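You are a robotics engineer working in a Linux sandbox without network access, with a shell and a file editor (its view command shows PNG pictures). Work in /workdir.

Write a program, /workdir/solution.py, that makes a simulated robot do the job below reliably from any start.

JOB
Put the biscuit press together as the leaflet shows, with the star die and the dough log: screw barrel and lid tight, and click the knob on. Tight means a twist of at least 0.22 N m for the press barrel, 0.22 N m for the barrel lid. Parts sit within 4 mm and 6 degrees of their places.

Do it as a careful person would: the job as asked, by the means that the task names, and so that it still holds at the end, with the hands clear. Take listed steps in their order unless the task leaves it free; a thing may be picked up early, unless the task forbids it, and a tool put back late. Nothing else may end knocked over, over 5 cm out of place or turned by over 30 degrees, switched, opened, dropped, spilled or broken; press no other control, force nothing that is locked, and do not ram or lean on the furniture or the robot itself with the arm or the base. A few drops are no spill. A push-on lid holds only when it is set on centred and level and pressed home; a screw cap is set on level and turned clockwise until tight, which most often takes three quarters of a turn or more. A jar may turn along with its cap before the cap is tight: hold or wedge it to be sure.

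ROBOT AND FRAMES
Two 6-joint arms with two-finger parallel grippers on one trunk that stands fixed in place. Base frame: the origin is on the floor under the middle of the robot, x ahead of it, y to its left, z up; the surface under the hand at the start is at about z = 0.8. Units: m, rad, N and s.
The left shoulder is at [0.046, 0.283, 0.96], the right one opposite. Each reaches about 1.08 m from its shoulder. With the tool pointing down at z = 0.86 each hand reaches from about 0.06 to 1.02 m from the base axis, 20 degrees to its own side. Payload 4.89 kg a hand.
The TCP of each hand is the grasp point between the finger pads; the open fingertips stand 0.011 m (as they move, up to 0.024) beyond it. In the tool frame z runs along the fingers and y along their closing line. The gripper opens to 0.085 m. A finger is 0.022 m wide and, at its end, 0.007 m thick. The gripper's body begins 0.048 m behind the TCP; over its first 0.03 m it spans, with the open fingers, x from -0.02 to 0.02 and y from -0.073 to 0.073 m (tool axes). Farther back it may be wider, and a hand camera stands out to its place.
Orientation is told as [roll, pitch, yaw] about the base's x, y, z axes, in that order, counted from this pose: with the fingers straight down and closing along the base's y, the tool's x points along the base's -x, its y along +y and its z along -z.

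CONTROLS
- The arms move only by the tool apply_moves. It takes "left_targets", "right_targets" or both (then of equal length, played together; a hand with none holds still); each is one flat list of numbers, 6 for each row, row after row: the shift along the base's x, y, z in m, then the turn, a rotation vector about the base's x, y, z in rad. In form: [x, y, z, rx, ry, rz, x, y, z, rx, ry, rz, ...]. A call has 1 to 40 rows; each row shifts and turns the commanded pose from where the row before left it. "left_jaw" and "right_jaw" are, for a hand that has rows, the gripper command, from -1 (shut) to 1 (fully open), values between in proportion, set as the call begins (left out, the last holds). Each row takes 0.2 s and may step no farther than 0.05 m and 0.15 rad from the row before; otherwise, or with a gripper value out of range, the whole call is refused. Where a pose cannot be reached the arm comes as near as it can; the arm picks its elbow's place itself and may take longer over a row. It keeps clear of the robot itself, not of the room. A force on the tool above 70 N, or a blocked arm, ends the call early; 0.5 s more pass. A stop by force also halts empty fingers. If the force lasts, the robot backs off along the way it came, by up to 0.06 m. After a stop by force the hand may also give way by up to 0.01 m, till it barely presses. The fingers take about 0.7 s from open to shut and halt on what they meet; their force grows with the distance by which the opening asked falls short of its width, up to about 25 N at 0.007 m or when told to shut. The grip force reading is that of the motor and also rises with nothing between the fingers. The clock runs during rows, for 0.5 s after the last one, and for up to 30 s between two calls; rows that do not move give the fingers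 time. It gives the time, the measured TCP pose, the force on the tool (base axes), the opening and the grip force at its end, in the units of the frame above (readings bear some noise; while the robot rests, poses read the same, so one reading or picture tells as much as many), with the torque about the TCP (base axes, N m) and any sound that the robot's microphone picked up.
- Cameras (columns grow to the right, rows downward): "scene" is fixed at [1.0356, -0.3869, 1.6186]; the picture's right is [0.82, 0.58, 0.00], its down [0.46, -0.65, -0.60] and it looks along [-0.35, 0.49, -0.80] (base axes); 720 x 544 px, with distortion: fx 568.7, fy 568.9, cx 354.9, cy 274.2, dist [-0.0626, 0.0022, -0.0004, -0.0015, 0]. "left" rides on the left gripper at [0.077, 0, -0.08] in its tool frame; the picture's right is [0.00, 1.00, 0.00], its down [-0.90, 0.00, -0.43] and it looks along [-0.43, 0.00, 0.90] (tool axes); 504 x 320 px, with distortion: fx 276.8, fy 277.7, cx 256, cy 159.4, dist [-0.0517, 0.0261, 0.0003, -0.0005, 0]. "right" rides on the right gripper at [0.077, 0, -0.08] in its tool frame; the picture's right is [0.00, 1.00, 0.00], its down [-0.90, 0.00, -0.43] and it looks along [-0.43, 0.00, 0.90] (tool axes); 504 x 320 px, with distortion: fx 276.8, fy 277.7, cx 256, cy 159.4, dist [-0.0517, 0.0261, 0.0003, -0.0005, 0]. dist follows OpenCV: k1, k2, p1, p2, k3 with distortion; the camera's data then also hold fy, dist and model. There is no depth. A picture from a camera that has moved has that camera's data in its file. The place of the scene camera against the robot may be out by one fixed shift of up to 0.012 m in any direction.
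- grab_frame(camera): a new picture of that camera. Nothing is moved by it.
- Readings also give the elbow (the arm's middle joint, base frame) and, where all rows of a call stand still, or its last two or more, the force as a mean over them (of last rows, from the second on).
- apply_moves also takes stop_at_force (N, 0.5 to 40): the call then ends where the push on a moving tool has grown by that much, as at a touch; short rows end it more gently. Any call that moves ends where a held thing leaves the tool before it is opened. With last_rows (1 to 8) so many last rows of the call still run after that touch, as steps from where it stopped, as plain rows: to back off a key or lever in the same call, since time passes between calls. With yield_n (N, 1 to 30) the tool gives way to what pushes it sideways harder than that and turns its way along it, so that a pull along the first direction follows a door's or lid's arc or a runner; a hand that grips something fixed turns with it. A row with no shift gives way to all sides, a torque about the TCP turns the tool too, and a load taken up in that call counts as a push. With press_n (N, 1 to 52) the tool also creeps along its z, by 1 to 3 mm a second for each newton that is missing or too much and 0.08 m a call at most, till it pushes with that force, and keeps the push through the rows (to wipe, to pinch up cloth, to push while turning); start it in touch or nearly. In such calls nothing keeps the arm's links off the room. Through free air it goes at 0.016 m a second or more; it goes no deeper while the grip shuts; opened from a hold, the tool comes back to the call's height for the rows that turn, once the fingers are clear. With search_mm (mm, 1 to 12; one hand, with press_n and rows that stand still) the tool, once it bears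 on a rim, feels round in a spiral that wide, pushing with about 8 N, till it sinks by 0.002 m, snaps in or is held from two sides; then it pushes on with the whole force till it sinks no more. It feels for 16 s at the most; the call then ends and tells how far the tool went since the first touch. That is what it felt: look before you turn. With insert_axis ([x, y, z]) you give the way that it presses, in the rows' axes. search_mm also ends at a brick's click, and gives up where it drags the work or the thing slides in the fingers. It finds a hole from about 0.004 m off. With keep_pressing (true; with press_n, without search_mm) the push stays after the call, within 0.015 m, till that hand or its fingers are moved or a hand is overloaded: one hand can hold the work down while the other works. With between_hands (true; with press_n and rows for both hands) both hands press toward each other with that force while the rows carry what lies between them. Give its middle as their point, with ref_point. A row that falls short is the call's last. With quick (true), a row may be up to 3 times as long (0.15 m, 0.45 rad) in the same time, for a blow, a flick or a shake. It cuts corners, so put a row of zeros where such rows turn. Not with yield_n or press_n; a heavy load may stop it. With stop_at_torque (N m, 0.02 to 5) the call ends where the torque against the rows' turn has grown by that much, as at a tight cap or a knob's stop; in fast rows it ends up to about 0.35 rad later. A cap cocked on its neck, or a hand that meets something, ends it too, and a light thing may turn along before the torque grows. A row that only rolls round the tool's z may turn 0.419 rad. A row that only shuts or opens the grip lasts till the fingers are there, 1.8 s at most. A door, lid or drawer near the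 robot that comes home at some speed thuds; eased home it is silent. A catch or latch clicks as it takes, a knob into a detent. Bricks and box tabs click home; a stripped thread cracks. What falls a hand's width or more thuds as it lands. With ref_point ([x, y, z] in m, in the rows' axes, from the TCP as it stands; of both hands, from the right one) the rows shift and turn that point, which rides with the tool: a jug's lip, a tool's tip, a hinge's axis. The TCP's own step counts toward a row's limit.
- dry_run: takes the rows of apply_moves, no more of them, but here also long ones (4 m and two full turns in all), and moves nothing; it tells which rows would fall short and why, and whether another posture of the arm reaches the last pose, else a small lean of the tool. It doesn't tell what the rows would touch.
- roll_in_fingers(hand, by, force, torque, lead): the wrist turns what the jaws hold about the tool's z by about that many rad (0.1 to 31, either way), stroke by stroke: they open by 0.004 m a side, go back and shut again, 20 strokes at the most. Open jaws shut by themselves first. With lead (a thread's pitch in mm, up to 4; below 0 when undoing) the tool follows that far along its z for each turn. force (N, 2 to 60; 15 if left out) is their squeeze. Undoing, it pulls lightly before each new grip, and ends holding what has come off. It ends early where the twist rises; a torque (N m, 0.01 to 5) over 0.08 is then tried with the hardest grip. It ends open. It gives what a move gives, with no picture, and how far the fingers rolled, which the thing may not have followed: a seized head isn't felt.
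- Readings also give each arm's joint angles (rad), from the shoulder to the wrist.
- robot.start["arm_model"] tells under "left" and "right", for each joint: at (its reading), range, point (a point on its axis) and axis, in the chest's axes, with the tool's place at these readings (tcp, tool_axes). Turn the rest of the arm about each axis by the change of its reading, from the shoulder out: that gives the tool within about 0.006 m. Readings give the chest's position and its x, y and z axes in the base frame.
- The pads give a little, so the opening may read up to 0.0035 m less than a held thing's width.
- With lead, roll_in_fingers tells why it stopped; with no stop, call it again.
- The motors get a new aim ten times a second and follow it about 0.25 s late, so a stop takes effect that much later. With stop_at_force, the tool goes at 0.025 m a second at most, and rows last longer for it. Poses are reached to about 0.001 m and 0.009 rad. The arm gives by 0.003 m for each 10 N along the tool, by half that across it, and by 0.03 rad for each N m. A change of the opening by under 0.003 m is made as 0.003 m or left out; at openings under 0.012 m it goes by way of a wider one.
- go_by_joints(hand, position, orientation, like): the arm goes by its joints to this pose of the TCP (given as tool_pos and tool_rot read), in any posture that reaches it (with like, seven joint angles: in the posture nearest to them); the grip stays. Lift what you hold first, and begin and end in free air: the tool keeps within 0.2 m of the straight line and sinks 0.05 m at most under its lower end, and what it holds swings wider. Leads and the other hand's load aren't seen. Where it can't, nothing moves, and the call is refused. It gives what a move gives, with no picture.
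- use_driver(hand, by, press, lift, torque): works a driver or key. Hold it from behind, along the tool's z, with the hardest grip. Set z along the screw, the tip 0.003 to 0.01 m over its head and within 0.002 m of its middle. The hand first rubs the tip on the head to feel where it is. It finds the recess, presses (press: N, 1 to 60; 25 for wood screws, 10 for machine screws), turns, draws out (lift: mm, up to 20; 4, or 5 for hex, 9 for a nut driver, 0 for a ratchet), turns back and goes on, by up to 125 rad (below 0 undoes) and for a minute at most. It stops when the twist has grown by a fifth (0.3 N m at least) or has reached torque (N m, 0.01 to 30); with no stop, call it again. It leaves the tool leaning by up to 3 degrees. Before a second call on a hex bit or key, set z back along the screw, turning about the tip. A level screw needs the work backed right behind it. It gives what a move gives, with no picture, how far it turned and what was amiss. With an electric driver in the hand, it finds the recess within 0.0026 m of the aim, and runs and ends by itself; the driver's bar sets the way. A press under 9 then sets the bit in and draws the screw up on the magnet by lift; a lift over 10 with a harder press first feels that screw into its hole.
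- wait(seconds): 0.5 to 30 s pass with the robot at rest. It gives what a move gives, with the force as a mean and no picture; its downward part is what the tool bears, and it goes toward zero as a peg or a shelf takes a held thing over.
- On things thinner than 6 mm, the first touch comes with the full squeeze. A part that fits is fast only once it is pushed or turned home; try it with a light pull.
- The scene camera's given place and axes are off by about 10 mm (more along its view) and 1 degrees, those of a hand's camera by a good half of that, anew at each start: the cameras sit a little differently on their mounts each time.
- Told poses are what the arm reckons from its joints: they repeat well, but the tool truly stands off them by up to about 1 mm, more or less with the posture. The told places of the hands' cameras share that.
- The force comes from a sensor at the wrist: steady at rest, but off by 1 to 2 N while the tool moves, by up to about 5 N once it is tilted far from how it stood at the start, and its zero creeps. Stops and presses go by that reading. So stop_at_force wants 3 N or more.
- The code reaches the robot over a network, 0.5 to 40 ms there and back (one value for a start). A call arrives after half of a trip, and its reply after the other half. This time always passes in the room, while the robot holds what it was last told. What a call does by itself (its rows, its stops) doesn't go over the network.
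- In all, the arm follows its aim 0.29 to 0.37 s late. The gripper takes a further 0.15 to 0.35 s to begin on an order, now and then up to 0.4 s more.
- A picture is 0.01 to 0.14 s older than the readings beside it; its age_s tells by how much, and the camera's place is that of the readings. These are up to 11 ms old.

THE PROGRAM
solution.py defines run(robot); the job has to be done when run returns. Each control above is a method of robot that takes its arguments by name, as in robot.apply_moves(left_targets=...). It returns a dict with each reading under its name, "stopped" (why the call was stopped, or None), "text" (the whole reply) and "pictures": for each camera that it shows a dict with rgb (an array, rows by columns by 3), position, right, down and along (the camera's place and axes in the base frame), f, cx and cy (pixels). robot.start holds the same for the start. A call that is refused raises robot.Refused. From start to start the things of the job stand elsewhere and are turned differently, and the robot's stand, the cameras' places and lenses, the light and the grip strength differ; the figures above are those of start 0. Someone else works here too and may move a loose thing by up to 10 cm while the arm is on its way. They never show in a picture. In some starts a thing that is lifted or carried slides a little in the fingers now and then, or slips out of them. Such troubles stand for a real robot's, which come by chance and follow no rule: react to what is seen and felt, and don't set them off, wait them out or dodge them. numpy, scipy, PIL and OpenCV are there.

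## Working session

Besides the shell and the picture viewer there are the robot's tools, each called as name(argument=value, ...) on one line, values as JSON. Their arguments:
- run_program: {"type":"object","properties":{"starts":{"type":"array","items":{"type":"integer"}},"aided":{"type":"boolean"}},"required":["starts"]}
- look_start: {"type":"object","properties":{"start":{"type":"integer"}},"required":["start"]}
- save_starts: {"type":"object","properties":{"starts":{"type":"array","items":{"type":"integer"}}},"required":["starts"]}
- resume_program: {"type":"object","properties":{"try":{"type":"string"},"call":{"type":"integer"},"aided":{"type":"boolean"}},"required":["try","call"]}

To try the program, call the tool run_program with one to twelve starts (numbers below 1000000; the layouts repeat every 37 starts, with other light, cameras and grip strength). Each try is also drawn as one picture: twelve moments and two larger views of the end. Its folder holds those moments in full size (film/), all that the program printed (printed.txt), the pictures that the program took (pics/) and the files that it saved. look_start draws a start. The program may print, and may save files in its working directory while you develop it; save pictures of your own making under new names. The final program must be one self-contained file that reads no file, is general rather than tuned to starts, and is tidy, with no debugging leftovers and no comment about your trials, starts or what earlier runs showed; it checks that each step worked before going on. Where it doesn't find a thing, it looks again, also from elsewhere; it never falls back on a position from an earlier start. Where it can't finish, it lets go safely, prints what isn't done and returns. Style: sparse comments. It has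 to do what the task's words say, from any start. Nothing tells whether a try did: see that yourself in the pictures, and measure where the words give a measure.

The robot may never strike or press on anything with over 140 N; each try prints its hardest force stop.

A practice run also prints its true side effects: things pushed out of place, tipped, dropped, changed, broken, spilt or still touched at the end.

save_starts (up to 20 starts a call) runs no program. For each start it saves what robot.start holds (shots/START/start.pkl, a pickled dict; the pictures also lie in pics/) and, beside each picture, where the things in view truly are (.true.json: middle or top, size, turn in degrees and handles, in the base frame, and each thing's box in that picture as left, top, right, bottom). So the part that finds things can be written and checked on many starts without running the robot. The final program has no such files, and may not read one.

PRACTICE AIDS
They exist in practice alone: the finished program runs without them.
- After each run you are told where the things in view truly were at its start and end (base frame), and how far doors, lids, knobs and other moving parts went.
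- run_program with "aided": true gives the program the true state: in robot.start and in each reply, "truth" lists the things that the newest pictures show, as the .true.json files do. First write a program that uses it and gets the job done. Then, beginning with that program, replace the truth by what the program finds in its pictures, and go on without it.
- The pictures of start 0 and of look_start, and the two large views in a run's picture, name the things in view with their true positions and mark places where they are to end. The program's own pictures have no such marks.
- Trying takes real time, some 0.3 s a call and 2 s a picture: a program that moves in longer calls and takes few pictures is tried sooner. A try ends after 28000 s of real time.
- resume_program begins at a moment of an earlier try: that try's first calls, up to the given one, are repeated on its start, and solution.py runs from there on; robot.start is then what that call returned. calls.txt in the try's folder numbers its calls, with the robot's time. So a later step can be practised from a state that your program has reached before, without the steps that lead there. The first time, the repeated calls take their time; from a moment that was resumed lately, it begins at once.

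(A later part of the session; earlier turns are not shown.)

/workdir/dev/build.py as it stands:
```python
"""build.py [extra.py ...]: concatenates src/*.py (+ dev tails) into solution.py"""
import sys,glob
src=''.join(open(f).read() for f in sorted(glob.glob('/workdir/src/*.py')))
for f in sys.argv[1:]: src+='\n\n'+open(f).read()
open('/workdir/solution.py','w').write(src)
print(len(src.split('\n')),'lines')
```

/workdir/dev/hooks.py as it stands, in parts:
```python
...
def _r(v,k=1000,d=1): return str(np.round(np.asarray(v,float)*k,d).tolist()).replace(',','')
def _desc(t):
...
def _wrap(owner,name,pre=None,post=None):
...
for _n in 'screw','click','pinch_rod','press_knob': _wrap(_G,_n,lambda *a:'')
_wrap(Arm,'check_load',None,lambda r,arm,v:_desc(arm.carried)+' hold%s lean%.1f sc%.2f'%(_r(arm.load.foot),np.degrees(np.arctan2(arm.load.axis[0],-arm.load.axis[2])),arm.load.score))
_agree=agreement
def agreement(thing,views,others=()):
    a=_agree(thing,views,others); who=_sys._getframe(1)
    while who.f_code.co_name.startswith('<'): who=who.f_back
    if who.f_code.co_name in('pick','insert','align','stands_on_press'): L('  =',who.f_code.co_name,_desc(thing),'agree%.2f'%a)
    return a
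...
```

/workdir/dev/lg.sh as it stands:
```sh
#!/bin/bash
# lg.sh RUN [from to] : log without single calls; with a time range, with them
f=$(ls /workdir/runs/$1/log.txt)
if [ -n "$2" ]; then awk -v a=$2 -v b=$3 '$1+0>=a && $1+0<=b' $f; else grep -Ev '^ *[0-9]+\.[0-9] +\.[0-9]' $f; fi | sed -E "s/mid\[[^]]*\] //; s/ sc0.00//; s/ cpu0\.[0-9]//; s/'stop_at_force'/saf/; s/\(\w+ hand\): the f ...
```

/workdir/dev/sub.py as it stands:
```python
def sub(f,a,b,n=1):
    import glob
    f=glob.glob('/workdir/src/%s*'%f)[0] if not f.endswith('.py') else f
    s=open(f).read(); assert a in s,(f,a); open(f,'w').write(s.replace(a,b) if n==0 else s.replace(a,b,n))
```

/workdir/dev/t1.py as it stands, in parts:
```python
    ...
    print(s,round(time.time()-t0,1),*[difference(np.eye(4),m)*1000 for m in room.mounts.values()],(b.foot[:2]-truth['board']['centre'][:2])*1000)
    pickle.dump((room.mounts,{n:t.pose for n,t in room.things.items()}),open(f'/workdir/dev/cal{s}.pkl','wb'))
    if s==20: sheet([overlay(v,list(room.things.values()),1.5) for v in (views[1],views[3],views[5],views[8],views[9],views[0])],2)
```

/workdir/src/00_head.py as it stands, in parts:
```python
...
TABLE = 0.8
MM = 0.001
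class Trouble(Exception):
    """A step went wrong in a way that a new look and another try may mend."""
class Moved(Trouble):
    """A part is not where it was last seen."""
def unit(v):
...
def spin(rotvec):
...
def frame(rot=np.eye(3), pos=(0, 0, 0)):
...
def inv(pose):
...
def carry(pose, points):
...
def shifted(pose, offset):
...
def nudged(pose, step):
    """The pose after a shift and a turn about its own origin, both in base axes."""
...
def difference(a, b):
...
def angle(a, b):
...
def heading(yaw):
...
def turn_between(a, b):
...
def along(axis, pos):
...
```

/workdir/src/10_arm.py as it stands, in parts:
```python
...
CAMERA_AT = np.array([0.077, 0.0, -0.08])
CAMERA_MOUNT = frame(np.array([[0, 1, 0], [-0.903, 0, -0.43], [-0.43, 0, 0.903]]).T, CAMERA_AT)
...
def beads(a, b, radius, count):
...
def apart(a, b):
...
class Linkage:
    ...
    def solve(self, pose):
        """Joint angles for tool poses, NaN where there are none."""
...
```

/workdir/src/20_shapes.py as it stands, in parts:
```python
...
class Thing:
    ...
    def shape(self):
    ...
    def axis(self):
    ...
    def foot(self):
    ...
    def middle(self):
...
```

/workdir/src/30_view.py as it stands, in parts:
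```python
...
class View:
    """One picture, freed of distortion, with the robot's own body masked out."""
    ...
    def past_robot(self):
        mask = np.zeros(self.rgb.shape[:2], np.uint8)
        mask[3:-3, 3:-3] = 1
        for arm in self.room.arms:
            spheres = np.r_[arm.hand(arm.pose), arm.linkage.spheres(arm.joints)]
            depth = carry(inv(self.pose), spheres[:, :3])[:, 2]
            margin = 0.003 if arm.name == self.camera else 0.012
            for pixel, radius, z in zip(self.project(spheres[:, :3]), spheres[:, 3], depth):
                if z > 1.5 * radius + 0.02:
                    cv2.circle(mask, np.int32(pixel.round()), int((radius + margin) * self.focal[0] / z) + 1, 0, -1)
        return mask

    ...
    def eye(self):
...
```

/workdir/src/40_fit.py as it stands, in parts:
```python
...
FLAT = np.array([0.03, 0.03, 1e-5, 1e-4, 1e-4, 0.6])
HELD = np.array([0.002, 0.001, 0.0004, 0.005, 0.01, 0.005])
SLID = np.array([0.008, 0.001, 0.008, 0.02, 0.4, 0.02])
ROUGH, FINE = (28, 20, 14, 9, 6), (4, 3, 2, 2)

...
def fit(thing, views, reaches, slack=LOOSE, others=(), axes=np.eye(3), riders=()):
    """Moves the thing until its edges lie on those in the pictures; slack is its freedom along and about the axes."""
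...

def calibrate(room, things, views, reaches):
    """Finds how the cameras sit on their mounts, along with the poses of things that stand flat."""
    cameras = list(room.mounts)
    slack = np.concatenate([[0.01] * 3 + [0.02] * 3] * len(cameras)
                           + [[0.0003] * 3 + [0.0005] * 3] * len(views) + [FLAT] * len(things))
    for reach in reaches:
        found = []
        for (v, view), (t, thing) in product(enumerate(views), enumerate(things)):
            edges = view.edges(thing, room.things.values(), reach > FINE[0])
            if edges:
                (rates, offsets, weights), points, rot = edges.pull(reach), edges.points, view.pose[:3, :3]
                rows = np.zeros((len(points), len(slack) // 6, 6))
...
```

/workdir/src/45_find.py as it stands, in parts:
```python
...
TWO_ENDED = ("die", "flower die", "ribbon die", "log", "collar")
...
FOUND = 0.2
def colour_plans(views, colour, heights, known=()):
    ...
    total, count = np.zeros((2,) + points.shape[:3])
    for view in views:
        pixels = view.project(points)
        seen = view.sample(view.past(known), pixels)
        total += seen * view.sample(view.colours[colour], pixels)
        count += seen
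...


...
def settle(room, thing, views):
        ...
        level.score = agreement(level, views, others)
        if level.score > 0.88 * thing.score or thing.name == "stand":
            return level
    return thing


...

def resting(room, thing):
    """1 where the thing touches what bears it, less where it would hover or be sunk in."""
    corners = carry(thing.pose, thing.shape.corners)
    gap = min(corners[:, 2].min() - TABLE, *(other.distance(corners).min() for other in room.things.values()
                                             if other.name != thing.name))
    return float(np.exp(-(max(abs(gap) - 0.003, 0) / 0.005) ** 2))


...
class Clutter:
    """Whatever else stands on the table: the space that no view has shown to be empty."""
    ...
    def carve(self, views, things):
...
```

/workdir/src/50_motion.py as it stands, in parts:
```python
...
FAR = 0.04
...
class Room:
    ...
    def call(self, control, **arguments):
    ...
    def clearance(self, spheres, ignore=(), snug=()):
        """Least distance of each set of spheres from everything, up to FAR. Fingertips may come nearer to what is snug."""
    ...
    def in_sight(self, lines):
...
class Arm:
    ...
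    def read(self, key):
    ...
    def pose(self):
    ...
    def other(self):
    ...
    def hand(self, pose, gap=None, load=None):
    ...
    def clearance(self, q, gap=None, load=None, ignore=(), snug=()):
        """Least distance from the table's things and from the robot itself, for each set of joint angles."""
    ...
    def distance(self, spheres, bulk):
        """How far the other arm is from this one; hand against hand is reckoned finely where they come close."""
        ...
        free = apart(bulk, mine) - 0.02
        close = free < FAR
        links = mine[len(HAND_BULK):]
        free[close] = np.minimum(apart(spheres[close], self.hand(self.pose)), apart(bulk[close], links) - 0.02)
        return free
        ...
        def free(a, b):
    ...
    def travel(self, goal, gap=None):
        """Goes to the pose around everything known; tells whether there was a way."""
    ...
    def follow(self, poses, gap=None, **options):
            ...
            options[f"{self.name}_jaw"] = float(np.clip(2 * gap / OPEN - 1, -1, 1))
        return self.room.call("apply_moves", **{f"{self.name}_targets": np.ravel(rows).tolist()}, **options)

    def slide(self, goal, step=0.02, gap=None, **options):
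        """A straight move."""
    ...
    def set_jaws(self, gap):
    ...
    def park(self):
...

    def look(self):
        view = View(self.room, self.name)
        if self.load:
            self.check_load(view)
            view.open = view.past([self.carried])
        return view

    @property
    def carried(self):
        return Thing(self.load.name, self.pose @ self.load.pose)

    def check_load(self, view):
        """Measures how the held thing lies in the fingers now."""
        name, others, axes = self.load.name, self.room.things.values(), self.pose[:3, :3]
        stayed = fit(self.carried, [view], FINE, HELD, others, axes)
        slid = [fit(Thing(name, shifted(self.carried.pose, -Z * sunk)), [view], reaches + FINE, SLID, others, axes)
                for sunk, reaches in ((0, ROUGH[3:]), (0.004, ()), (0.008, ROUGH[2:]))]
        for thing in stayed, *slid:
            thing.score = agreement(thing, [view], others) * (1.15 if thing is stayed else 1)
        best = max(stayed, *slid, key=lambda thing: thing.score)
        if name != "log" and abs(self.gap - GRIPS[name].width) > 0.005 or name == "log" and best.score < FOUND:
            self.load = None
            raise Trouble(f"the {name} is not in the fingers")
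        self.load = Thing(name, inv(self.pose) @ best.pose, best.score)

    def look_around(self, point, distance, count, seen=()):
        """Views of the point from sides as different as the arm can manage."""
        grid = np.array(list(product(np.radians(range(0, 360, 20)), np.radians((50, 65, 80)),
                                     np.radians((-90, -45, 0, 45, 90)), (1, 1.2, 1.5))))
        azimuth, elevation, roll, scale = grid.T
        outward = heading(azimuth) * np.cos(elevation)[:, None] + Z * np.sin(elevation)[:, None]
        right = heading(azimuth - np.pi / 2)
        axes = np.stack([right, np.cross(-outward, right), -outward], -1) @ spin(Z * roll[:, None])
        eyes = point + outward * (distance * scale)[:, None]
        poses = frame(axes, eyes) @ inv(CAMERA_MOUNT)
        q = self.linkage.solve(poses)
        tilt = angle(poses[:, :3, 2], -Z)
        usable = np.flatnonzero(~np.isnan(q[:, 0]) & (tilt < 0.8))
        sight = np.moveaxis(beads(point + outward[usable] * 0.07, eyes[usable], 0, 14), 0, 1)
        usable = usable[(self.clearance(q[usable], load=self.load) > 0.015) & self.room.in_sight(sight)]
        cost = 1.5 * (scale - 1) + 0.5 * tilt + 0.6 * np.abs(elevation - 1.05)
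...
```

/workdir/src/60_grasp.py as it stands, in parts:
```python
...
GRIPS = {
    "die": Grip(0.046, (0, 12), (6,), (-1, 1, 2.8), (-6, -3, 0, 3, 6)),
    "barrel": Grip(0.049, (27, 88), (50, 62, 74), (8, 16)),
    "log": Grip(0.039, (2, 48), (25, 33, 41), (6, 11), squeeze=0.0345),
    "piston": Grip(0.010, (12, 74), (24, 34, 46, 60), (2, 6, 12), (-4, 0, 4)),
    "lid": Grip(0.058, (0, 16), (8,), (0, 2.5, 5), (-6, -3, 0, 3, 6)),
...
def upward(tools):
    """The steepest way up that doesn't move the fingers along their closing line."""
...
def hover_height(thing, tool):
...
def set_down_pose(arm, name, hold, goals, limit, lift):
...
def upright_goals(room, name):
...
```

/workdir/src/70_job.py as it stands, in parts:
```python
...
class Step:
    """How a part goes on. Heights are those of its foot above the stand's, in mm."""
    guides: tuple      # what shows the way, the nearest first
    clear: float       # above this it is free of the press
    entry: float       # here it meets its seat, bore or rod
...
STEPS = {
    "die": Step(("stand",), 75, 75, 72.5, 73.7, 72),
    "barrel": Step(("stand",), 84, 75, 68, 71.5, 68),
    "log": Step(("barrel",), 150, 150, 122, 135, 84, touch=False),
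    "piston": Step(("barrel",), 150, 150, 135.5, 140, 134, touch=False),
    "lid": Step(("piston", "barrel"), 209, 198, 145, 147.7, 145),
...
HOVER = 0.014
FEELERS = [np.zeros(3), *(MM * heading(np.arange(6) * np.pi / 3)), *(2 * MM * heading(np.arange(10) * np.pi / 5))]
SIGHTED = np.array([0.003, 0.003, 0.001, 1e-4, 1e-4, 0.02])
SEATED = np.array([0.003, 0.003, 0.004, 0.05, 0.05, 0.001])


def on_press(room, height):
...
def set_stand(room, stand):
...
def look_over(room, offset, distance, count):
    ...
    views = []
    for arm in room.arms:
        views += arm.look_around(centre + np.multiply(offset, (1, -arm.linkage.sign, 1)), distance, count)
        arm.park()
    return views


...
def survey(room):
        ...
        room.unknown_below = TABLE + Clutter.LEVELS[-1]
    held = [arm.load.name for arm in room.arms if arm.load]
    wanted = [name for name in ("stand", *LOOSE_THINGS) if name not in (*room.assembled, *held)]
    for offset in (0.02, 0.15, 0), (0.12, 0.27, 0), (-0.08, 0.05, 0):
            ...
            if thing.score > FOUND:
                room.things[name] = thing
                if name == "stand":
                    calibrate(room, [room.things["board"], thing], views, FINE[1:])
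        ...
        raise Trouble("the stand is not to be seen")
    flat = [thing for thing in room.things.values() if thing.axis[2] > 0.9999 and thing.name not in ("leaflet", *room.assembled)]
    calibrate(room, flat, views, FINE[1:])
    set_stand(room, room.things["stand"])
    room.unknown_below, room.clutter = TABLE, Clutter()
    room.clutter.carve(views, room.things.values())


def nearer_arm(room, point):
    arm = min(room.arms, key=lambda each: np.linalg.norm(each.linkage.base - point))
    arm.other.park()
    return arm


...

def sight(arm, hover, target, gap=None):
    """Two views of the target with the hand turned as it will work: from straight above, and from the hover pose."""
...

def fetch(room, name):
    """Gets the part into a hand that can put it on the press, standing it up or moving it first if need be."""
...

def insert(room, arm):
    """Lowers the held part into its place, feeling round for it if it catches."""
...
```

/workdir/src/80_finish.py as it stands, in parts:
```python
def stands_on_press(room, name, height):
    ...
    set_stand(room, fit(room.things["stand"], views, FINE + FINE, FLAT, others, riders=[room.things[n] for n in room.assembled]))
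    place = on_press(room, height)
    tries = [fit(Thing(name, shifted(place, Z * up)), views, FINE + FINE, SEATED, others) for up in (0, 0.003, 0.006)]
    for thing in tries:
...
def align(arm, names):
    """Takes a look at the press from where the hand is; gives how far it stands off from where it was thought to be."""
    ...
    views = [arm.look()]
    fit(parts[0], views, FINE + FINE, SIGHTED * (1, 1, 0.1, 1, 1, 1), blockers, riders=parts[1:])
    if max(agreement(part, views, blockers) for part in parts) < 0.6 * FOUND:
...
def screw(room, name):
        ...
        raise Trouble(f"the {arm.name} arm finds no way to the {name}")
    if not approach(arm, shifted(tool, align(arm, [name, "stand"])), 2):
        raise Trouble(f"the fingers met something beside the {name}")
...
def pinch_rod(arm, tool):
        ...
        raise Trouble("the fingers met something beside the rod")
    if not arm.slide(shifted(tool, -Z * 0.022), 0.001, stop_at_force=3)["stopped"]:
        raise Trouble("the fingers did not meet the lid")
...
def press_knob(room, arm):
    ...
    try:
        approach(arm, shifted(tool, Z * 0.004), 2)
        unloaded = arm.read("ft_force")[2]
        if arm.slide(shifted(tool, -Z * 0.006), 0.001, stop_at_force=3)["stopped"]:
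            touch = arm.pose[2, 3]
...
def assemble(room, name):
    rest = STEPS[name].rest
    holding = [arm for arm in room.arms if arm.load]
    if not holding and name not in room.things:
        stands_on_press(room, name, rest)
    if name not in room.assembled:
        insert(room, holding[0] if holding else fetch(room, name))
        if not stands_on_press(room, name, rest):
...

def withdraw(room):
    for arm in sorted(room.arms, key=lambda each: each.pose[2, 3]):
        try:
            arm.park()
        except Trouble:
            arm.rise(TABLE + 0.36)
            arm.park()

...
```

```bash
cd /workdir; cat > /tmp/e.py <<'E'
import sys; sys.path.insert(0,'/workdir/dev')
from sub import sub
sub('30','''            spheres = np.r_[arm.hand(arm.pose), arm.linkage.spheres(arm.joints)]
''','''            spheres = np.r_[arm.hand(arm.pose), arm.linkage.spheres(arm.joints) + (0, 0, 0, 0.008)]
''')
sub('30','''margin = 0.003 if arm.name == self.camera else 0.012''','''margin = 0.012 if self.camera == "scene" else 0.0025''')
sub('40','''HELD = np.array([0.002, 0.001, 0.0004, 0.005, 0.01, 0.005])
SLID = np.array([0.008, 0.001, 0.008, 0.02, 0.4, 0.02])
''','''SIGHTED = np.array([0.003, 0.003, 1e-5, 1e-4, 1e-4, 0.02])
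SEATED = np.array([0.003, 0.003, 0.004, 0.05, 0.05, 0.001])
HELD = np.array([0.005, 0.002, 0.005, 0.01, 0.15, 0.01])
SHAKEN = np.array([0.001, 0.001, 0.001, 0.002, 0.002, 0.002])
''')
sub('40','''def calibrate(room''','''def register(view, anchors, others):
    """Corrects the place of one view's camera so that the anchors appear where they are held to be."""
    twins = [Thing(anchor.name, anchor.pose) for anchor in anchors]
    others = [thing for thing in others if thing not in anchors] + twins
    fit(twins[0], [view], (6,) * 0 + FINE + FINE, SHAKEN, others, riders=twins[1:])
    score = max(agreement(twin, [view], others) for twin in twins)
    view.told = anchors[0].pose @ inv(twins[0].pose) @ view.told
    return score


def calibrate(room'''.replace('(6,) * 0 + ',''))
sub('70','''SIGHTED = np.array([0.003, 0.003, 0.001, 1e-4, 1e-4, 0.02])
SEATED = np.array([0.003, 0.003, 0.004, 0.05, 0.05, 0.001])
''','')
# settle
sub('45','''        if level.score > 0.88 * thing.score or thing.name == "stand":
            return level
    return thing
''','''        if level.score > 0.88 * thing.score or abs(thing.axis[2]) > np.cos(0.1) and abs(level.middle[2] - thing.middle[2]) < 0.004:
            level.score = max(level.score, thing.score)
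            return level
    return thing
''')
sub('45','''def resting(room, thing):
    """1 where the thing touches what bears it, less where it would hover or be sunk in."""
    corners = carry(thing.pose, thing.shape.corners)
    gap = min(corners[:, 2].min() - TABLE, *(other.distance(corners).min() for other in room.things.values()
                                             if other.name != thing.name))
    return float(np.exp(-(max(abs(gap) - 0.003, 0) / 0.005) ** 2))
''','''def gap_under(room, thing):
    corners = carry(thing.pose, thing.shape.corners)
    return min(corners[:, 2].min() - TABLE, *(other.distance(corners).min() for other in room.things.values()
                                              if other.name != thing.name))


def resting(room, thing):
    """1 where the thing touches what bears it, less where it would hover or be sunk in."""
    return float(np.exp(-(max(abs(gap_under(room, thing)) - 0.003, 0) / 0.005) ** 2))
''')
s=open('/workdir/src/50_motion.py').read()
a=s.index('    def look(self):'); 
s=s[:a]+'''    def look(self):
        return View(self.room, self.name)

    @property
    def carried(self):
        return Thing(self.load.name, self.pose @ self.load.pose)

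    def hides(self, points, eyes):
        """The share of the points that this hand hides from each eye."""
        spheres = self.hand(self.pose)
        toward, offsets = unit(eyes[:, None] - points), spheres[:, :3] - points[:, None]
        ahead = np.maximum(np.einsum("epj,psj->eps", toward, offsets), 0)
        return np.any(np.sum(offsets ** 2, -1) - ahead ** 2 < (spheres[:, 3] + 0.002) ** 2, -1).mean(-1)

    def look_around(self, point, distance, count, seen=(), elevations=(50, 65, 80)):
        """Views of the point from sides as different as the arm can manage."""
        grid = np.array(list(product(np.radians(range(0, 360, 20)), np.radians(elevations),
                                     np.radians((-90, -45, 0, 45, 90)), (1, 1.2, 1.5))))
        azimuth, elevation, roll, scale = grid.T
        outward = heading(azimuth) * np.cos(elevation)[:, None] + Z * np.sin(elevation)[:, None]
        right = heading(azimuth - np.pi / 2)
        axes = np.stack([right, np.cross(-outward, right), -outward], -1) @ spin(Z * roll[:, None])
        eyes = point + outward * (distance * scale)[:, None]
        poses = frame(axes, eyes) @ inv(CAMERA_MOUNT)
        q = self.linkage.solve(poses)
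        tilt = angle(poses[:, :3, 2], -Z)
        usable = np.flatnonzero((q[:, 4] > 0.3) & (tilt < 1.7 - np.radians(min(elevations))))
        sight = np.moveaxis(beads(point + outward[usable] * 0.07, eyes[usable], 0, 14), 0, 1)
        usable = usable[(self.clearance(q[usable]) > 0.015) & self.room.in_sight(sight)]
        cost = 1.5 * (scale - 1) + 0.5 * tilt + 0.6 * np.abs(elevation - elevation.mean())
        if self.other.load:
            held = self.other.carried
            cost[usable] += 4 * self.other.hides(carry(held.pose, held.shape.corners[::7]), eyes[usable])
        views, sides = [], [unit(view.eye - point) for view in seen]
        widest = 1.3 if self.other.load else 0.8
        while len(views) < count and len(usable):
            novelty = np.min([np.minimum(angle(outward[usable], side), widest) for side in sides], 0) if sides else 0
            best = usable[np.argmin(cost[usable] - 2 * novelty + 0.06 * np.abs(q[usable] - self.joints).sum(1))]
            usable = usable[usable != best]
            if self.travel(poses[best]):
                views.append(self.look())
                sides.append(outward[best])
        return views
'''
open('/workdir/src/50_motion.py','w').write(s)
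sub('50','''        return self.room.call("apply_moves", **{f"{self.name}_targets": np.ravel(rows).tolist()}, **options)
''','''        reply = self.room.call("apply_moves", **{f"{self.name}_targets": np.ravel(rows).tolist()}, **options)
        for arm in self.room.arms:
            grip = arm.load and GRIPS[arm.load.name]
            if grip and ("left the tool" in reply["text"] or arm.gap < (grip.squeeze or grip.width) - 0.005):
                name, arm.load = arm.load.name, None
                raise Trouble(f"the {name} has slipped out of the fingers")
        return reply
''')
sub('50','''        return np.minimum(apart''' if False else '''        free[close] = np.minimum(apart(spheres[close], self.hand(self.pose)), ''','''        free[close] = np.minimum(apart(spheres[close], self.hand(self.pose, load=self.load)), ''')
sub('50','''        close = free < FAR
''','''        close = free < FAR + 0.08 * bool(self.load)
''')
s=open('/workdir/src/70_job.py').read()
a=s.index('def sight(arm'); b=s.index('def fetch(room'); c=s.index('def insert(room')
s=s[:a]+'''def sight(arm, hover, target, gap):
    """Two views of the target with the hand turned as it will work: from straight above, and from the hover pose."""
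    aside = (target - carry(hover, CAMERA_AT[None])[0]) * (1, 1, 0)
    aside *= min(1, 0.075 / np.linalg.norm(aside))
    views = []
    for offset in aside + Z * 0.005, aside / 2 + Z * 0.01, Z * 0.03 - aside / 2:
        q = arm.linkage.solve(shifted(hover, offset))[None]
        if not np.isnan(q).any() and arm.clearance(q, gap)[0] > 0.008 and arm.travel(shifted(hover, offset), gap):
            views.append(arm.look())
            break
    if not arm.travel(hover, gap):
        raise Trouble(f"the {arm.name} arm finds no way")
    return views + [arm.look()]


def approach(arm, goal, tolerance=0.6 * MM):
    """Comes down to a pose, and on the last millimetres takes out what the joints' friction leaves of the error."""
    up = upward(goal)
    stopped = arm.slide(shifted(goal, up * 0.003), 0.01, stop_at_force=6)["stopped"]
    for _ in range(5):
        miss = difference(arm.pose, goal)
        miss[:3] -= up * (miss[:3] @ up)
        if stopped or np.linalg.norm(miss[:3]) < tolerance:
            break
        stopped = arm.slide(shifted(nudged(arm.pose, 0.6 * miss), -up * 0.6 * MM), stop_at_force=6)["stopped"]
    return not stopped and not sink(arm, (arm.pose - goal)[:3, 3] @ up, 0.002, 6, up)


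def sink(arm, depth, step=MM, force=3, up=Z):
    """Goes straight down; tells whether it met something."""
    return bool(arm.slide(shifted(arm.pose, -up * depth), step, stop_at_force=force)["stopped"])


def pick(room, thing, plan):
    arm, name, others = plan.arm, thing.name, room.things.values()
    arm.other.park()
    lift = upward(plan.tool) * hover_height(thing, plan.tool)
    before = thing.middle
    views = sight(arm, shifted(plan.tool, lift), before, plan.opening)
    slack = SIGHTED if abs(thing.axis[2]) > 0.9999 else np.maximum(SIGHTED, (0, 0, 0, 0.02, 0.02, 0))
    fit(thing, views, FINE, slack, others)
    if agreement(thing, views[-1:], others) < 0.4 * thing.score:
        raise Moved(f"the {name} is no longer where it was")
    tool = shifted(plan.tool, thing.middle - before)
    arm.slide(shifted(tool, lift * 0.7))
    if not approach(arm, tool):
        raise Trouble(f"the fingers met something beside the {name}")
    views.append(arm.look())
    fit(thing, views, FINE, slack, others)
    if agreement(thing, views[-1:], others) < 0.3 * thing.score:
        arm.slide(shifted(tool, lift))
        raise Moved(f"the {name} is not between the fingers")
    hold = inv(arm.pose) @ thing.pose
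    arm.set_jaws(GRIPS[name].squeeze)
    if abs(arm.gap - (GRIPS[name].squeeze or GRIPS[name].width)) > 0.004:
        arm.set_jaws(plan.opening)
        raise Trouble(f"the fingers missed the {name}")
    if name in TWO_ENDED and hold[:3, 2] @ plan.hold[:3, 2] < 0:
        hold = along(-hold[:3, 2], hold[:3, 3] + hold[:3, 2] * thing.shape.height)
    arm.load = Thing(name, along(hold[:3, 2] * (1, 0, 1), hold[:3, 3] * (1, 0, 1)))
    del room.things[name]
    arm.slide(shifted(tool, lift), 0.01)


def watch(arm, anchors=()):
    """Measures how the held part lies in the fingers, with the other hand's camera looking on from the side."""
    room, held = arm.room, arm.carried
    views = [arm.look()]
    views += arm.other.look_around(held.middle - Z * 0.008, 0.15, 2, views, (15, 30, 45))
    views[0] = arm.look()
    arm.other.park()
    others = room.things.values()
    if anchors and max(register(view, anchors, [*others, held]) for view in views) < FOUND:
        raise Trouble("the press is no longer where it was")
    tries = [fit(Thing(held.name, shifted(held.pose, -Z * sunk)), views, reaches + FINE, HELD, others, arm.pose[:3, :3])
             for sunk, reaches in ((0, FINE), (0, ROUGH[3:]), (0.004, FINE), (0.008, ROUGH[2:]))]
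    for thing in tries:
        thing.score = agreement(thing, views, others)
    best = max(tries, key=lambda thing: thing.score)
    arm.load.score = best.score
    if best.score > 0.6 * FOUND:
        arm.load.pose = inv(arm.pose) @ best.pose
    return views


def aim(arm, foot, axis=Z):
    """The tool pose, turned as little as may be, that gives the held part this foot and axis."""
    rot = turn_between(arm.carried.axis, axis) @ arm.pose[:3, :3]
    return frame(rot, foot - rot @ arm.load.foot)


def let_go(room, arm, lift):
    thing = room.things[arm.load.name] = arm.carried
    arm.load = None
    arm.set_jaws(GRIPS[thing.name].width + 0.012)
    arm.slide(shifted(arm.pose, upward(arm.pose) * lift), 0.015)


def set_down(room, arm, goals):
    """Puts the held part on a free spot."""
    name = arm.load.name
    _, tool = set_down_pose(arm, name, arm.load.pose, goals, 1.45, 0.04)
    if tool is None or not arm.travel(shifted(tool, Z * 0.025)):
        raise Trouble(f"there is no place to put the {name} down")
    goal = tool @ arm.load.pose
    watch(arm)
    tool = aim(arm, goal[:3, 3], goal[:3, 2])
    arm.slide(shifted(tool, Z * 0.012))
    sink(arm, 0.014 if name == "log" else 0.02)
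    let_go(room, arm, hover_height(arm.carried, arm.pose))


'''+s[b:c]+'''def press_anchors(room):
    return [room.things[name] for name in ("lid", "barrel", "stand") if name in ("stand", *room.assembled)]


def find_mouth(room, arm, step):
    """Measures the held part against the press; gives the point over which it is to go down."""
    views = watch(arm, press_anchors(room))
    if arm.load.score < 0.6 * FOUND:
        raise Trouble(f"the {arm.load.name} is not to be seen in the fingers")
    mouth = on_press(room, step.entry)[:3, 3]
    if "piston" in room.assembled:
        rod = fit(Thing("piston", room.things["piston"].pose), views, FINE + FINE, ROD, [*room.things.values(), arm.carried])
        mouth[:2] = (rod.foot + rod.axis * rod.shape.height)[:2]
    return mouth


def insert(room, arm):
    """Lowers the held part into its place, feeling round for it if it catches."""
    name, step = arm.load.name, STEPS[arm.load.name]
    lift = (step.clear - step.release) * MM + HOVER
    _, tool = set_down_pose(arm, name, arm.load.pose, on_press(room, step.release)[None], 0.9, lift)
    if tool is None or not arm.travel(shifted(tool, Z * lift)):
        raise Trouble(f"the {name} can't be brought over the press")

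    def above(height):
        return (arm.carried.foot - room.things["stand"].foot)[2] - height * MM

    for feelers in FEELERS:
        for _ in range(3):
            mouth = find_mouth(room, arm, step)
            hover = aim(arm, mouth + Z * ((step.clear - step.entry) * MM + HOVER))
            miss = difference(arm.pose, hover)
            arm.slide(hover)
            if np.linalg.norm(miss[:3]) < 0.006 and np.linalg.norm(miss[3:]) < 0.05:
                break
        for feeler in feelers:
            if step.clear > step.entry:
                approach(arm, aim(arm, mouth + feeler + Z * (step.clear - step.entry + 2) * MM))
            if approach(arm, aim(arm, mouth + feeler + Z * 0.002), 0.35 * MM) and not sink(arm, 0.006, 0.7 * MM):
                if step.entry - step.release > 10:
                    arm.slide(aim(arm, on_press(room, step.release + 5)[:3, 3]), 0.003, stop_at_force=4)
                sink(arm, above(step.release - 3 * step.touch))
            if name == "log":
                watch(arm, press_anchors(room))
            if above(step.sure) < 0:
                let_go(room, arm, lift)
                return
            arm.slide(shifted(arm.pose, Z * max(0.005, 0.006 - above(step.entry))), 0.004)
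        arm.slide(hover, 0.01)
    raise Trouble(f"the {name} won't go in")
'''
open('/workdir/src/70_job.py','w').write(s)
sub('70','''FEELERS = [np.zeros(3), *(MM * heading(np.arange(6) * np.pi / 3)), *(2 * MM * heading(np.arange(10) * np.pi / 5))]
''','''FEELERS = [radius * MM * heading(np.arange(count) * 2 * np.pi / count) for radius, count in ((0, 2), (0.8, 5), (0, 1), (1.8, 8))]
ROD = np.array([0.0007, 0.0007, 1e-4, 0.007, 0.007, 1e-4])
''')
sub('70','''    guides: tuple      # what shows the way, the nearest first
''','')
import re
s=open('/workdir/src/70_job.py').read()
s=re.sub(r'Step\(\([^)]*\), ','Step(',s); open('/workdir/src/70_job.py','w').write(s)
sub('70','''    held = [arm.load.name for arm in room.arms if arm.load]
''','')
sub('70','if name not in (*room.assembled, *held)]','if name not in room.assembled]')
sub('70','''    flat = [thing for thing in room.things.values() if thing.axis[2] > 0.9999 and thing.name not in ("leaflet", *room.assembled)]
    calibrate(room, flat, views, FINE[1:])
    set_stand(room, room.things["stand"])
    room.unknown_below, room.clutter = TABLE, Clutter()
    room.clutter.carve(views, room.things.values())
''','''    room.unknown_below, room.clutter = TABLE, Clutter()
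    room.clutter.carve(views, room.things.values())
    for arm in room.arms:
        views += arm.look_around(room.things["stand"].middle, 0.16, 4)
        arm.park()
    flat = [thing for thing in room.things.values() if thing.axis[2] > 0.9999 and thing.name not in ("leaflet", *room.assembled)]
    calibrate(room, flat, views, FINE + FINE[1:])
    set_stand(room, room.things["stand"])
''')
sub('70','''            room.things[name] = thing
            room.clutter.carve''','''            thing.pose = shifted(thing.pose, -Z * np.clip(gap_under(room, thing), -0.003, 0.003) * (abs(thing.axis[2]) < 0.9999))
            room.things[name] = thing
            room.clutter.carve''')
f='80'
sub(f,'''    place = on_press(room, height)
''','''    for view in views:
        register(view, press_anchors(room), others)
    place = on_press(room, height)
''')
sub(f,'SIGHTED * (1, 1, 0.1, 1, 1, 1)','SIGHTED')
sub(f,'''align(arm, [name, "stand"])), 2):''','''align(arm, [name, "stand"]))):''')
sub(f,'''        approach(arm, shifted(tool, Z * 0.004), 2)
        unloaded = arm.read("ft_force")[2]
        if arm.slide(shifted(tool, -Z * 0.006), 0.001, stop_at_force=3)["stopped"]:''','''        approach(arm, shifted(tool, Z * 0.004))
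        unloaded = arm.read("ft_force")[2]
        if sink(arm, 0.01):''')
sub(f,'''    if not arm.slide(shifted(tool, -Z * 0.022), 0.001, stop_at_force=3)["stopped"]:''','''    if not sink(arm, 0.016):''')
sub(f,'''    holding = [arm for arm in room.arms if arm.load]
    if not holding and name not in room.things:''','''    if name not in room.things:''')
sub(f,'insert(room, holding[0] if holding else fetch(room, name))','insert(room, fetch(room, name))')
sub(f,'''def withdraw(room):
''','''def withdraw(room):
    """Puts down whatever is held and takes both hands out of the way."""
    for arm in room.arms:
        if arm.load:
            arm.other.park()
            set_down(room, arm, upright_goals(room, arm.load.name))
''')
sub(f,'''        for arm in room.arms:
            if arm.load and room.clutter:
                set_down(room, arm, upright_goals(room, arm.load.name))
        withdraw(room)
    except''','''        withdraw(room)
    except''')
h='/workdir/dev/hooks.py'
sub(h,"_wrap(Arm,'check_load',None,lambda r,arm,v:","_wrap(_G,'find_mouth',None,lambda r,room,*a:_r(r[:2]-room.things['stand'].foot[:2])+' standERR'+_desc(room.things['stand']).split('ERR')[-1])\n_wrap(_G,'watch',None,lambda r,arm,*v:'%d views '%len(r)+")
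sub(h,"in('pick','insert','align','stands_on_press')","in('pick','align','stands_on_press')")
E
python3 /tmp/e.py && python3 dev/build.py dev/hooks.py
```

```text
1724 lines
```

run_program(starts=[2,16,22,31], aided=true)

```text
start 2: the program did not end by itself; ended at 208 s after 66 calls; force stops 0; side effects: bp die is still touched; picture: runs/018_start2/film.png
truly, at the start (base frame, m): biscuit press stand middle [0.71, 0.12, 0.849], turned 90.0 degrees; star die middle [0.794, -0.106, 0.816], turned -107.0 degrees; chilled dough log middle [0.875, -0.078, 0.837], turned 71.0 degrees; press piston middle [0.74, 0.305, 0.849], turned 90.0 degrees; stop collar middle [0.869, -0.003, 0.82], turned 149.0 degrees; press barrel middle [0.647, 0.274, 0.842], turned -50.0 degrees; barrel lid middle [0.823, 0.32, 0.82], turned 65.0 degrees; press knob middle [0.854, 0.199, 0.826], turned 4.0 degrees; weighing scale middle [0.562, -0.3, 0.858], turned -90.0 degrees; flower die middle [0.655, -0.06, 0.818], turned 90.0 degrees; scale tare key middle [0.434, -0.34, 0.865], slid to -0.0 (shut 0.0, open 0.002); press leaflet middle [0.475, 0.11, 0.933], turned 90.0 degrees; scale power key middle [0.434, -0.391, 0.865], slid to -0.0 (shut 0.0, open 0.002); dough block middle [0.43, 0.392, 0.811]; dough block middle [0.525, 0.409, 0.811]; rough dough lump middle [0.43, 0.475, 0.814]
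truly, at the end (base frame, m): biscuit press stand middle [0.71, 0.12, 0.849], turned 90.0 degrees; star die middle [0.71, 0.118, 0.906], turned 15.0 degrees; chilled dough log middle [0.875, -0.078, 0.837], turned 71.0 degrees; press piston middle [0.74, 0.305, 0.849], turned 90.0 degrees; stop collar middle [0.869, -0.003, 0.82], turned 149.0 degrees; press barrel middle [0.639, 0.266, 0.842], turned -120.0 degrees; barrel lid middle [0.823, 0.32, 0.82], turned 65.0 degrees; press knob middle [0.854, 0.199, 0.826], turned 4.0 degrees; small blue board middle [0.74, 0.12, 0.806], turned 90.0 degrees; ribbon die middle [0.8, 0.005, 0.818], turned 90.0 degrees; flower die middle [0.655, -0.06, 0.818], turned 90.0 degrees; press leaflet middle [0.475, 0.11, 0.933], turned 90.0 degrees; dough ball middle [0.703, 0.405, 0.82]; dough ball middle [0.697, 0.483, 0.82]; dough ball middle [0.628, 0.493, 0.817]; white thread middle [0.786, 0.508, 0.801]
truly, parts that move: scale tare key slides from 0 (shut) to 2 (open) mm: -0 at the start, -0 to -0 on the way, -0 at the end; scale power key slides from 0 (shut) to 2 (open) mm: -0 at the start, -0 to -0 on the way, -0 at the end

start 16: the program ran to its end; ended at 1329 s after 435 calls; force stops 0; side effects: none; picture: runs/018_start16/film.png
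truly, at the start (base frame, m): biscuit press stand middle [0.835, -0.046, 0.849], turned -178.0 degrees; star die middle [0.695, -0.099, 0.818], turned -74.0 degrees; chilled dough log middle [0.807, -0.226, 0.837], turned -171.0 degrees; press piston middle [0.821, 0.188, 0.849], turned -147.0 degrees; stop collar middle [0.877, -0.236, 0.82], turned 155.0 degrees; press barrel middle [0.706, 0.145, 0.842], turned -135.0 degrees; barrel lid middle [0.832, 0.101, 0.82], turned -176.0 degrees; press knob middle [0.923, 0.086, 0.826], turned 66.0 degrees; dough block middle [0.574, 0.259, 0.811]; dough block middle [0.479, 0.242, 0.811]; press leaflet middle [0.525, -0.04, 0.933], turned 90.0 degrees; scale tare key middle [0.484, -0.49, 0.865], slid to -0.0 (shut 0.0, open 0.002); rough dough lump middle [0.48, 0.325, 0.814]; dough ball middle [0.678, 0.343, 0.817]; dough ball middle [0.753, 0.255, 0.82]; weighing scale middle [0.612, -0.45, 0.858], turned -90.0 degrees
truly, at the end (base frame, m): biscuit press stand middle [0.836, -0.045, 0.849], turned 180.0 degrees; press piston middle [0.835, -0.045, 0.983], turned -169.0 degrees; stop collar middle [0.835, -0.045, 0.976], turned 172.0 degrees; press barrel middle [0.836, -0.045, 0.918], turned 98.0 degrees; barrel lid middle [0.836, -0.045, 0.959], turned 147.0 degrees; press knob middle [0.835, -0.045, 1.024], turned 44.0 degrees; scale tare key middle [0.484, -0.49, 0.865], slid to -0.0 (shut 0.0, open 0.002); scale power key middle [0.484, -0.541, 0.865], slid to -0.0 (shut 0.0, open 0.002); dough ball middle [0.497, 0.409, 0.819]
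truly, parts that move: scale tare key slides from 0 (shut) to 2 (open) mm: -0 at the start, -0 to -0 on the way, -0 at the end; scale power key slides from 0 (shut) to 2 (open) mm: -0 at the start, -0 to -0 on the way, -0 at the end
The press is put together.

start 22: the program ran to its end; ended at 2147 s after 706 calls; force stops 1, the hardest at 81 N; side effects: none; picture: runs/018_start22/film.png
truly, at the start (base frame, m): biscuit press stand middle [0.76, 0.02, 0.849], turned 90.0 degrees; star die middle [0.785, -0.16, 0.818], turned 90.0 degrees; chilled dough log middle [0.764, -0.09, 0.837], turned 177.0 degrees; press piston middle [0.695, 0.264, 0.842], turned 98.0 degrees; stop collar middle [0.908, -0.212, 0.814], turned 174.0 degrees; press barrel middle [0.872, 0.215, 0.841], turned 73.0 degrees; barrel lid middle [0.857, 0.301, 0.808], turned -152.0 degrees; press knob middle [0.972, 0.198, 0.814], turned 55.0 degrees; dough block middle [0.479, 0.292, 0.811]; weighing scale middle [0.612, -0.4, 0.858], turned -90.0 degrees; flower die middle [0.705, -0.16, 0.818], turned 90.0 degrees; dough block middle [0.575, 0.309, 0.811]; press leaflet middle [0.525, 0.01, 0.933], turned 90.0 degrees; rough dough lump middle [0.48, 0.375, 0.814]; scale tare key middle [0.484, -0.44, 0.865], slid to -0.0 (shut 0.0, open 0.002); dough ball middle [0.497, 0.459, 0.819]
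truly, at the end (base frame, m): biscuit press stand middle [0.76, 0.01, 0.849], turned 71.0 degrees; press piston middle [0.76, 0.01, 0.983], turned -10.0 degrees; stop collar middle [0.761, 0.01, 0.976], turned -22.0 degrees; press barrel middle [0.76, 0.01, 0.918], turned 46.0 degrees; barrel lid middle [0.76, 0.01, 0.959], turned 178.0 degrees; press knob middle [0.76, 0.01, 1.024], turned 49.0 degrees; scale tare key middle [0.484, -0.44, 0.865], slid to -0.0 (shut 0.0, open 0.002); scale power key middle [0.484, -0.491, 0.865], slid to -0.0 (shut 0.0, open 0.002); dough ball middle [0.497, 0.459, 0.819]; dough ball middle [0.485, 0.53, 0.818]
truly, parts that move: scale tare key slides from 0 (shut) to 2 (open) mm: -0 at the start, -0 to -0 on the way, -0 at the end; scale power key slides from 0 (shut) to 2 (open) mm: -0 at the start, -0 to -0 on the way, -0 at the end
Looking again: the left arm was stopped on its way: stopped in row 24 (right hand): the force on the tool passed its limit at 81 N (the readings are from after the stop) (hand on the other arm); the commanded pose is now the measured one
Looking again: the die has slipped out of the fingers
Looking again: the knob has slipped out of the fingers
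The press is put together.

start 31: the program did not end by itself; ended at 724 s after 245 calls; force stops 0; side effects: bp dough broken; picture: runs/018_start31/film.png
truly, at the start (base frame, m): biscuit press stand middle [0.71, -0.08, 0.849], turned 90.0 degrees; star die middle [0.735, -0.26, 0.818], turned 90.0 degrees; chilled dough log middle [0.826, -0.341, 0.819], turned -179.0 degrees; press piston middle [0.815, 0.194, 0.837], turned 142.0 degrees; stop collar middle [0.814, -0.115, 0.82], turned -134.0 degrees; press barrel middle [0.656, 0.123, 0.842], turned -22.0 degrees; barrel lid middle [0.767, 0.116, 0.82], turned -174.0 degrees; press knob middle [0.868, 0.086, 0.826], turned 0.0 degrees; press leaflet middle [0.475, -0.09, 0.933], turned 90.0 degrees; dough block middle [0.525, 0.209, 0.811]; dough block middle [0.429, 0.192, 0.811]; rough dough lump middle [0.43, 0.275, 0.814]; dough ball middle [0.628, 0.293, 0.817]; dough ball middle [0.529, 0.353, 0.819]; flower die middle [0.655, -0.26, 0.818], turned 90.0 degrees; dough ball middle [0.447, 0.359, 0.819]
truly, at the end (base frame, m): biscuit press stand middle [0.709, -0.08, 0.849], turned 88.0 degrees; chilled dough log middle [0.849, -0.259, 0.837], turned 89.0 degrees; press piston middle [0.815, 0.194, 0.837], turned 142.0 degrees; stop collar middle [0.814, -0.115, 0.82], turned -134.0 degrees; press barrel middle [0.709, -0.08, 0.918], turned 42.0 degrees; barrel lid middle [0.767, 0.116, 0.82], turned -174.0 degrees; press knob middle [0.868, 0.086, 0.826], turned 0.0 degrees; dough ball middle [0.703, 0.205, 0.82]; dough block middle [0.525, 0.209, 0.811]; small blue board middle [0.74, -0.08, 0.806], turned 90.0 degrees; dough ball middle [0.697, 0.283, 0.82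]; dough ball middle [0.628, 0.293, 0.817]; press leaflet middle [0.482, -0.103, 0.933], turned 91.0 degrees; dough block middle [0.429, 0.192, 0.811]; white thread middle [0.786, 0.308, 0.801]; dough ball middle [0.672, 0.365, 0.819]
truly, parts that move: scale tare key slides from 0 (shut) to 2 (open) mm: -0 at the start, -0 to -0 on the way, -0 at the end
Looking again: the log is not to be seen in the fingers
```

```bash
cd /workdir; tail -8 runs/018_start2/log.txt | cut -c1-200; tail -8 runs/018_start31/log.txt | cut -c1-200; dev/lg.sh 018_start22 | grep -B8 -A2 "! " | head -60
```

```text
 199.0    .62 pic right
 199.0      = pick die mid[793.3 -105.6 816.0] tilt29.2 sc0.59 ERR[-0.7 0.4 -1.9] ttilt28 agree0.67
 201.2    .63 r 2 {'right_jaw': -1.0} [793.0 -112.4 835.4] F [0.8 -0.4 0.2] g 45.6 
 203.0    .64 r 6  [793.2 -112.6 880.0] F [1.5 -0.5 -1.9] g 45.6 
 203.0   < pick  cpu0.2
 203.0   > insert 
 208.4    .65 r 23  [706.5 118.4 926.7] F [0.1 -0.1 -1.0] g 45.6 
 208.4    .66 pic right
 714.0    .242 pic right
 719.2    .243 l 21  [360.0 459.5 1240.0] F [0.0 0.2 0.4] g 61.5 ['hardest press of base, trunk or arm so far: 42 N']
 719.2    < watch 3 views log mid[708.6 -79.2 1001.5] tilt0.2 sc0.00 ERR[-140.4 179.8 164.8] ttilt180 hold[-0.1 -0.0 57.3] lean-0.0 sc0.05 cpu6.6
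 719.2    ! insert the log is not to be seen in the fingers
 719.2   ! assemble the log is not to be seen in the fingers
 719.2  > set_down 
 723.9   .244 r 14  [654.7 84.4 894.4] F [-0.8 1.5 -0.7] g 34.5 ['hardest press of base, trunk or arm so far: 42 N']
 723.9   .245 pic right
 140.1 > locate die
 158.6 < locate die tilt0.0 sc0.69 ERR[-1.4 0.3 -0.4] ttilt0
 165.1 < plan_move cost3.48 right tilt0 open62 lean0 hold[0.0 0.0 26.3] cpu12.7
 165.1 > pick die
 184.8 = pick die tilt0.0 sc0.69 ERR[-1.4 0.3 -0.4] ttilt0 agree0.60
 189.1 = pick die tilt0.0 sc0.69 ERR[-1.4 0.4 -0.4] ttilt0 agree0.51
 193.0 < pick 
 193.0 > insert 
 215.1 ! insert the left arm was stopped on its way: stopped in row 24 (right hand): the force on the tool passed its limit at 81 N (the readings are from after the stop)
 215.1 ! assemble the left arm was stopped on its way: stopped in row 24 (right hand): the force on the tool passed its limit at 81 N (the readings are from after the sto
 220.2 > set_down 
 240.0 < watch 3 views die tilt1.4 ERR[-1.5 -0.0 0.5] ttilt0 hold[1.3 0.2 26.2] lean-1.4 sc0.55 cpu3.9
--
 411.0 < plan_move cost3.43 left tilt0 open62 lean0 hold[0.0 0.0 26.3] cpu23.1
 411.0 > pick die
 441.4 = pick die tilt0.0 sc0.65 ERR[-0.9 1.3 -0.4] ttilt0 agree0.62
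 445.6 = pick die tilt0.0 sc0.65 ERR[-0.6 1.3 -0.4] ttilt0 agree0.45
 449.8 < pick 
 449.8 > insert 
 478.0 < watch 3 views die tilt1.8 ERR[-1.6 0.7 1.1] ttilt0 hold[1.0 -0.2 25.0] lean-1.9 sc0.47 cpu9.4
 478.0 < find_mouth [0.0 0.0] standERR[-1.4 0.3 -0.4] ttilt0 cpu9.4
 487.1 ! insert the die has slipped out of the fingers
 487.1 ! assemble the die has slipped out of the fingers
 493.2 > survey 
 701.7 < survey 
--
1777.2 < stands_on_press True None | stand tilt0.0 sc0.25 ERR[0.1 0.5 -0.5] ttilt0 yaw92.6 cpu2.1
1777.2 > assemble knob
1777.2 > locate knob
1791.2 < locate knob tilt0.0 sc0.52 ERR[-0.7 1.0 0.6] ttilt0
1798.1 < plan_move cost3.00 left tilt20 open54 lean-20 hold[6.8 0.0 36.2] cpu1.7
1798.1 > pick knob
1807.0 = pick knob tilt0.0 sc0.52 ERR[-0.9 1.7 0.6] ttilt0 agree0.62
1815.6 = pick knob tilt0.0 sc0.52 ERR[-0.8 1.8 0.6] ttilt0 agree0.40
1818.8 ! pick the knob has slipped out of the fingers
1818.8 ! assemble the knob has slipped out of the fingers
1825.0 > survey 
1959.6 < survey 
```

```bash
cd /workdir; cat runs/018_start2/printed.txt | tail; tail -3 runs/018_start2/calls.txt; ls runs/018_start2; free -m; dev/lg.sh 018_start22 193 221;  dev/lg.sh 018_start22 478 488; grep -n "hardest press" runs/018_start31/log.txt | head -2 | cut -c1-200; dev/lg.sh 018_start31 | grep -A40 "assemble log"
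```

```text
64 203.0 s apply_moves
65 208.4 s apply_moves
66 208.4 s grab_frame
calls.txt
film
film.png
log.txt
pics
printed.txt
solution.py
               total        used        free      shared  buff/cache   available
Mem:            3984         311        3659          13         233        3673
Swap:              0           0           0
 193.0 .64 r 5 [783.0 -159.2 875.1] F [0.4 0.4 -2.2] g 45.5 
 193.0 < pick 
 193.0 > insert 
 197.0 .65 r 16 [759.3 21.0 927.4] F [0.3 0.1 -1.7] g 45.5 
 197.0 .66 pic right
 204.9 .67 l 24 [802.2 95.1 989.6] F [0.1 2.4 -0.8] g 85.1 
 204.9 .68 pic left
 215.1 .69 l 25 [746.7 117.8 970.9] F [1.0 3.9 -1.8] g 85.1 ['stops so far: 1, the hardest at 81 N', 'stopped in row 24 (right hand): the force on the tool passed its lim
 215.1 ! insert the left arm was stopped on its way: stopped in row 24 (right hand): the force on the tool passed its limit at 81 N (the readings are from after the stop)
 215.1 ! assemble the left arm was stopped on its way: stopped in row 24 (right hand): the force on the tool passed its limit at 81 N (the readings are from after the sto
 220.2 .70 l 21 [360.9 458.7 1238.8] F [0.5 0.2 0.0] g 85.1 ['stops so far: 1, the hardest at 81 N']
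 220.2 > set_down 
 478.0 .151 r 22 [360.5 -459.3 1240.4] F [0.9 0.0 -0.7] g 57.6 ['stops so far: 1, the hardest at 81 N']
 478.0 < watch 3 views die tilt1.8 ERR[-1.6 0.7 1.1] ttilt0 hold[1.0 -0.2 25.0] lean-1.9 sc0.47 cpu9.4
 478.0 < find_mouth [0.0 0.0] standERR[-1.4 0.3 -0.4] ttilt0 cpu9.4
 479.6 .152 l 2 [758.5 20.7 926.5] F [-0.1 -0.4 -0.9] g 45.5 ['stops so far: 1, the hardest at 81 N']
 480.9 .153 l 2 {saf: 6} [759.4 20.2 917.1] F [-0.2 0.6 -1.1] g 45.5 ['stops so far: 1, the hardest at 81 N']
 482.0 .154 l 2 {saf: 6} [758.8 20.7 916.4] F [0.2 0.8 -1.2] g 45.5 ['stops so far: 1, the hardest at 81 N']
 483.3 .155 l 3 {saf: 6} [758.6 20.8 914.0] F [-0.5 0.2 -1.3] g 45.5 ['stops so far: 1, the hardest at 81 N']
 485.3 .156 l 10 {saf: 3} [758.7 20.7 910.9] F [0.3 0.4 0.6] g 45.5 ['stops so far: 1, the hardest at 81 N', 'stopped in row 8 
 487.1 .157 l 3 [759.4 22.5 919.7] F [-2.1 0.6 3.7] g 0.0 ['stops so far: 1, the hardest at 81 N', 'stopped in row 3 (left hand): the held thing left the tool; the comman
 487.1 ! insert the die has slipped out of the fingers
 487.1 ! assemble the die has slipped out of the fingers
180: 377.9    .136 r 18  [847.4 -66.2 921.6] F [-1.5 1.6 -0.1] g 57.6 ['the right upper arm leant on something, up to 42 N', 'hardest press of base, trunk or arm so far: 42 N']
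183: 385.1   .138 r 28  [360.1 -460.0 1239.6] F [-0.1 1.0 0.0] g 57.6 ['hardest press of base, trunk or arm so far: 42 N']
 578.8 > assemble log
 578.8 > locate log
 592.2 < locate log tilt89.2 sc0.76 ERR[0.3 0.8 -2.4] ttilt90
 597.7 < plan_move none
 597.7 < plan_move cost3.46 right tilt39 open55 lean-50 hold[25.3 0.0 37.5] cpu5.1
 597.7 > pick log
 609.5 = pick log tilt89.6 sc0.76 ERR[0.0 2.2 -2.5] ttilt90 agree0.83
 615.3 = pick log tilt89.6 sc0.76 ERR[0.1 2.2 -2.6] ttilt90 agree0.68
 619.2 < pick 
 619.2 > set_down 
 644.8 < watch 3 views log tilt1.5 ERR[1.5 -0.8 0.8] ttilt179 hold[26.8 -1.8 39.4] lean-48.8 sc0.38 cpu1.5
 649.8 > let_go log tilt0.3 ERR[1.0 -1.8 0.2] ttilt180 rel[141.1 -181.4 -0.4]
 652.9 > locate log
 665.5 < locate log tilt0.0 sc0.77 ERR[-0.3 0.6 0.4] ttilt180
 671.7 < plan_move cost2.03 right tilt0 open55 lean0 hold[0.0 0.0 57.3] cpu2.9
 671.7 > pick log
 682.2 = pick log tilt0.0 sc0.77 ERR[-0.4 0.8 0.4] ttilt180 agree0.67
 688.5 = pick log tilt0.0 sc0.77 ERR[-0.3 0.8 0.4] ttilt180 agree0.65
 692.4 < pick 
 692.4 > insert 
 719.2 < watch 3 views log tilt0.2 ERR[-140.4 179.8 164.8] ttilt180 hold[-0.1 -0.0 57.3] lean-0.0 sc0.05 cpu6.6
 719.2 ! insert the log is not to be seen in the fingers
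 719.2 ! assemble the log is not to be seen in the fingers
 719.2 > set_down 
```

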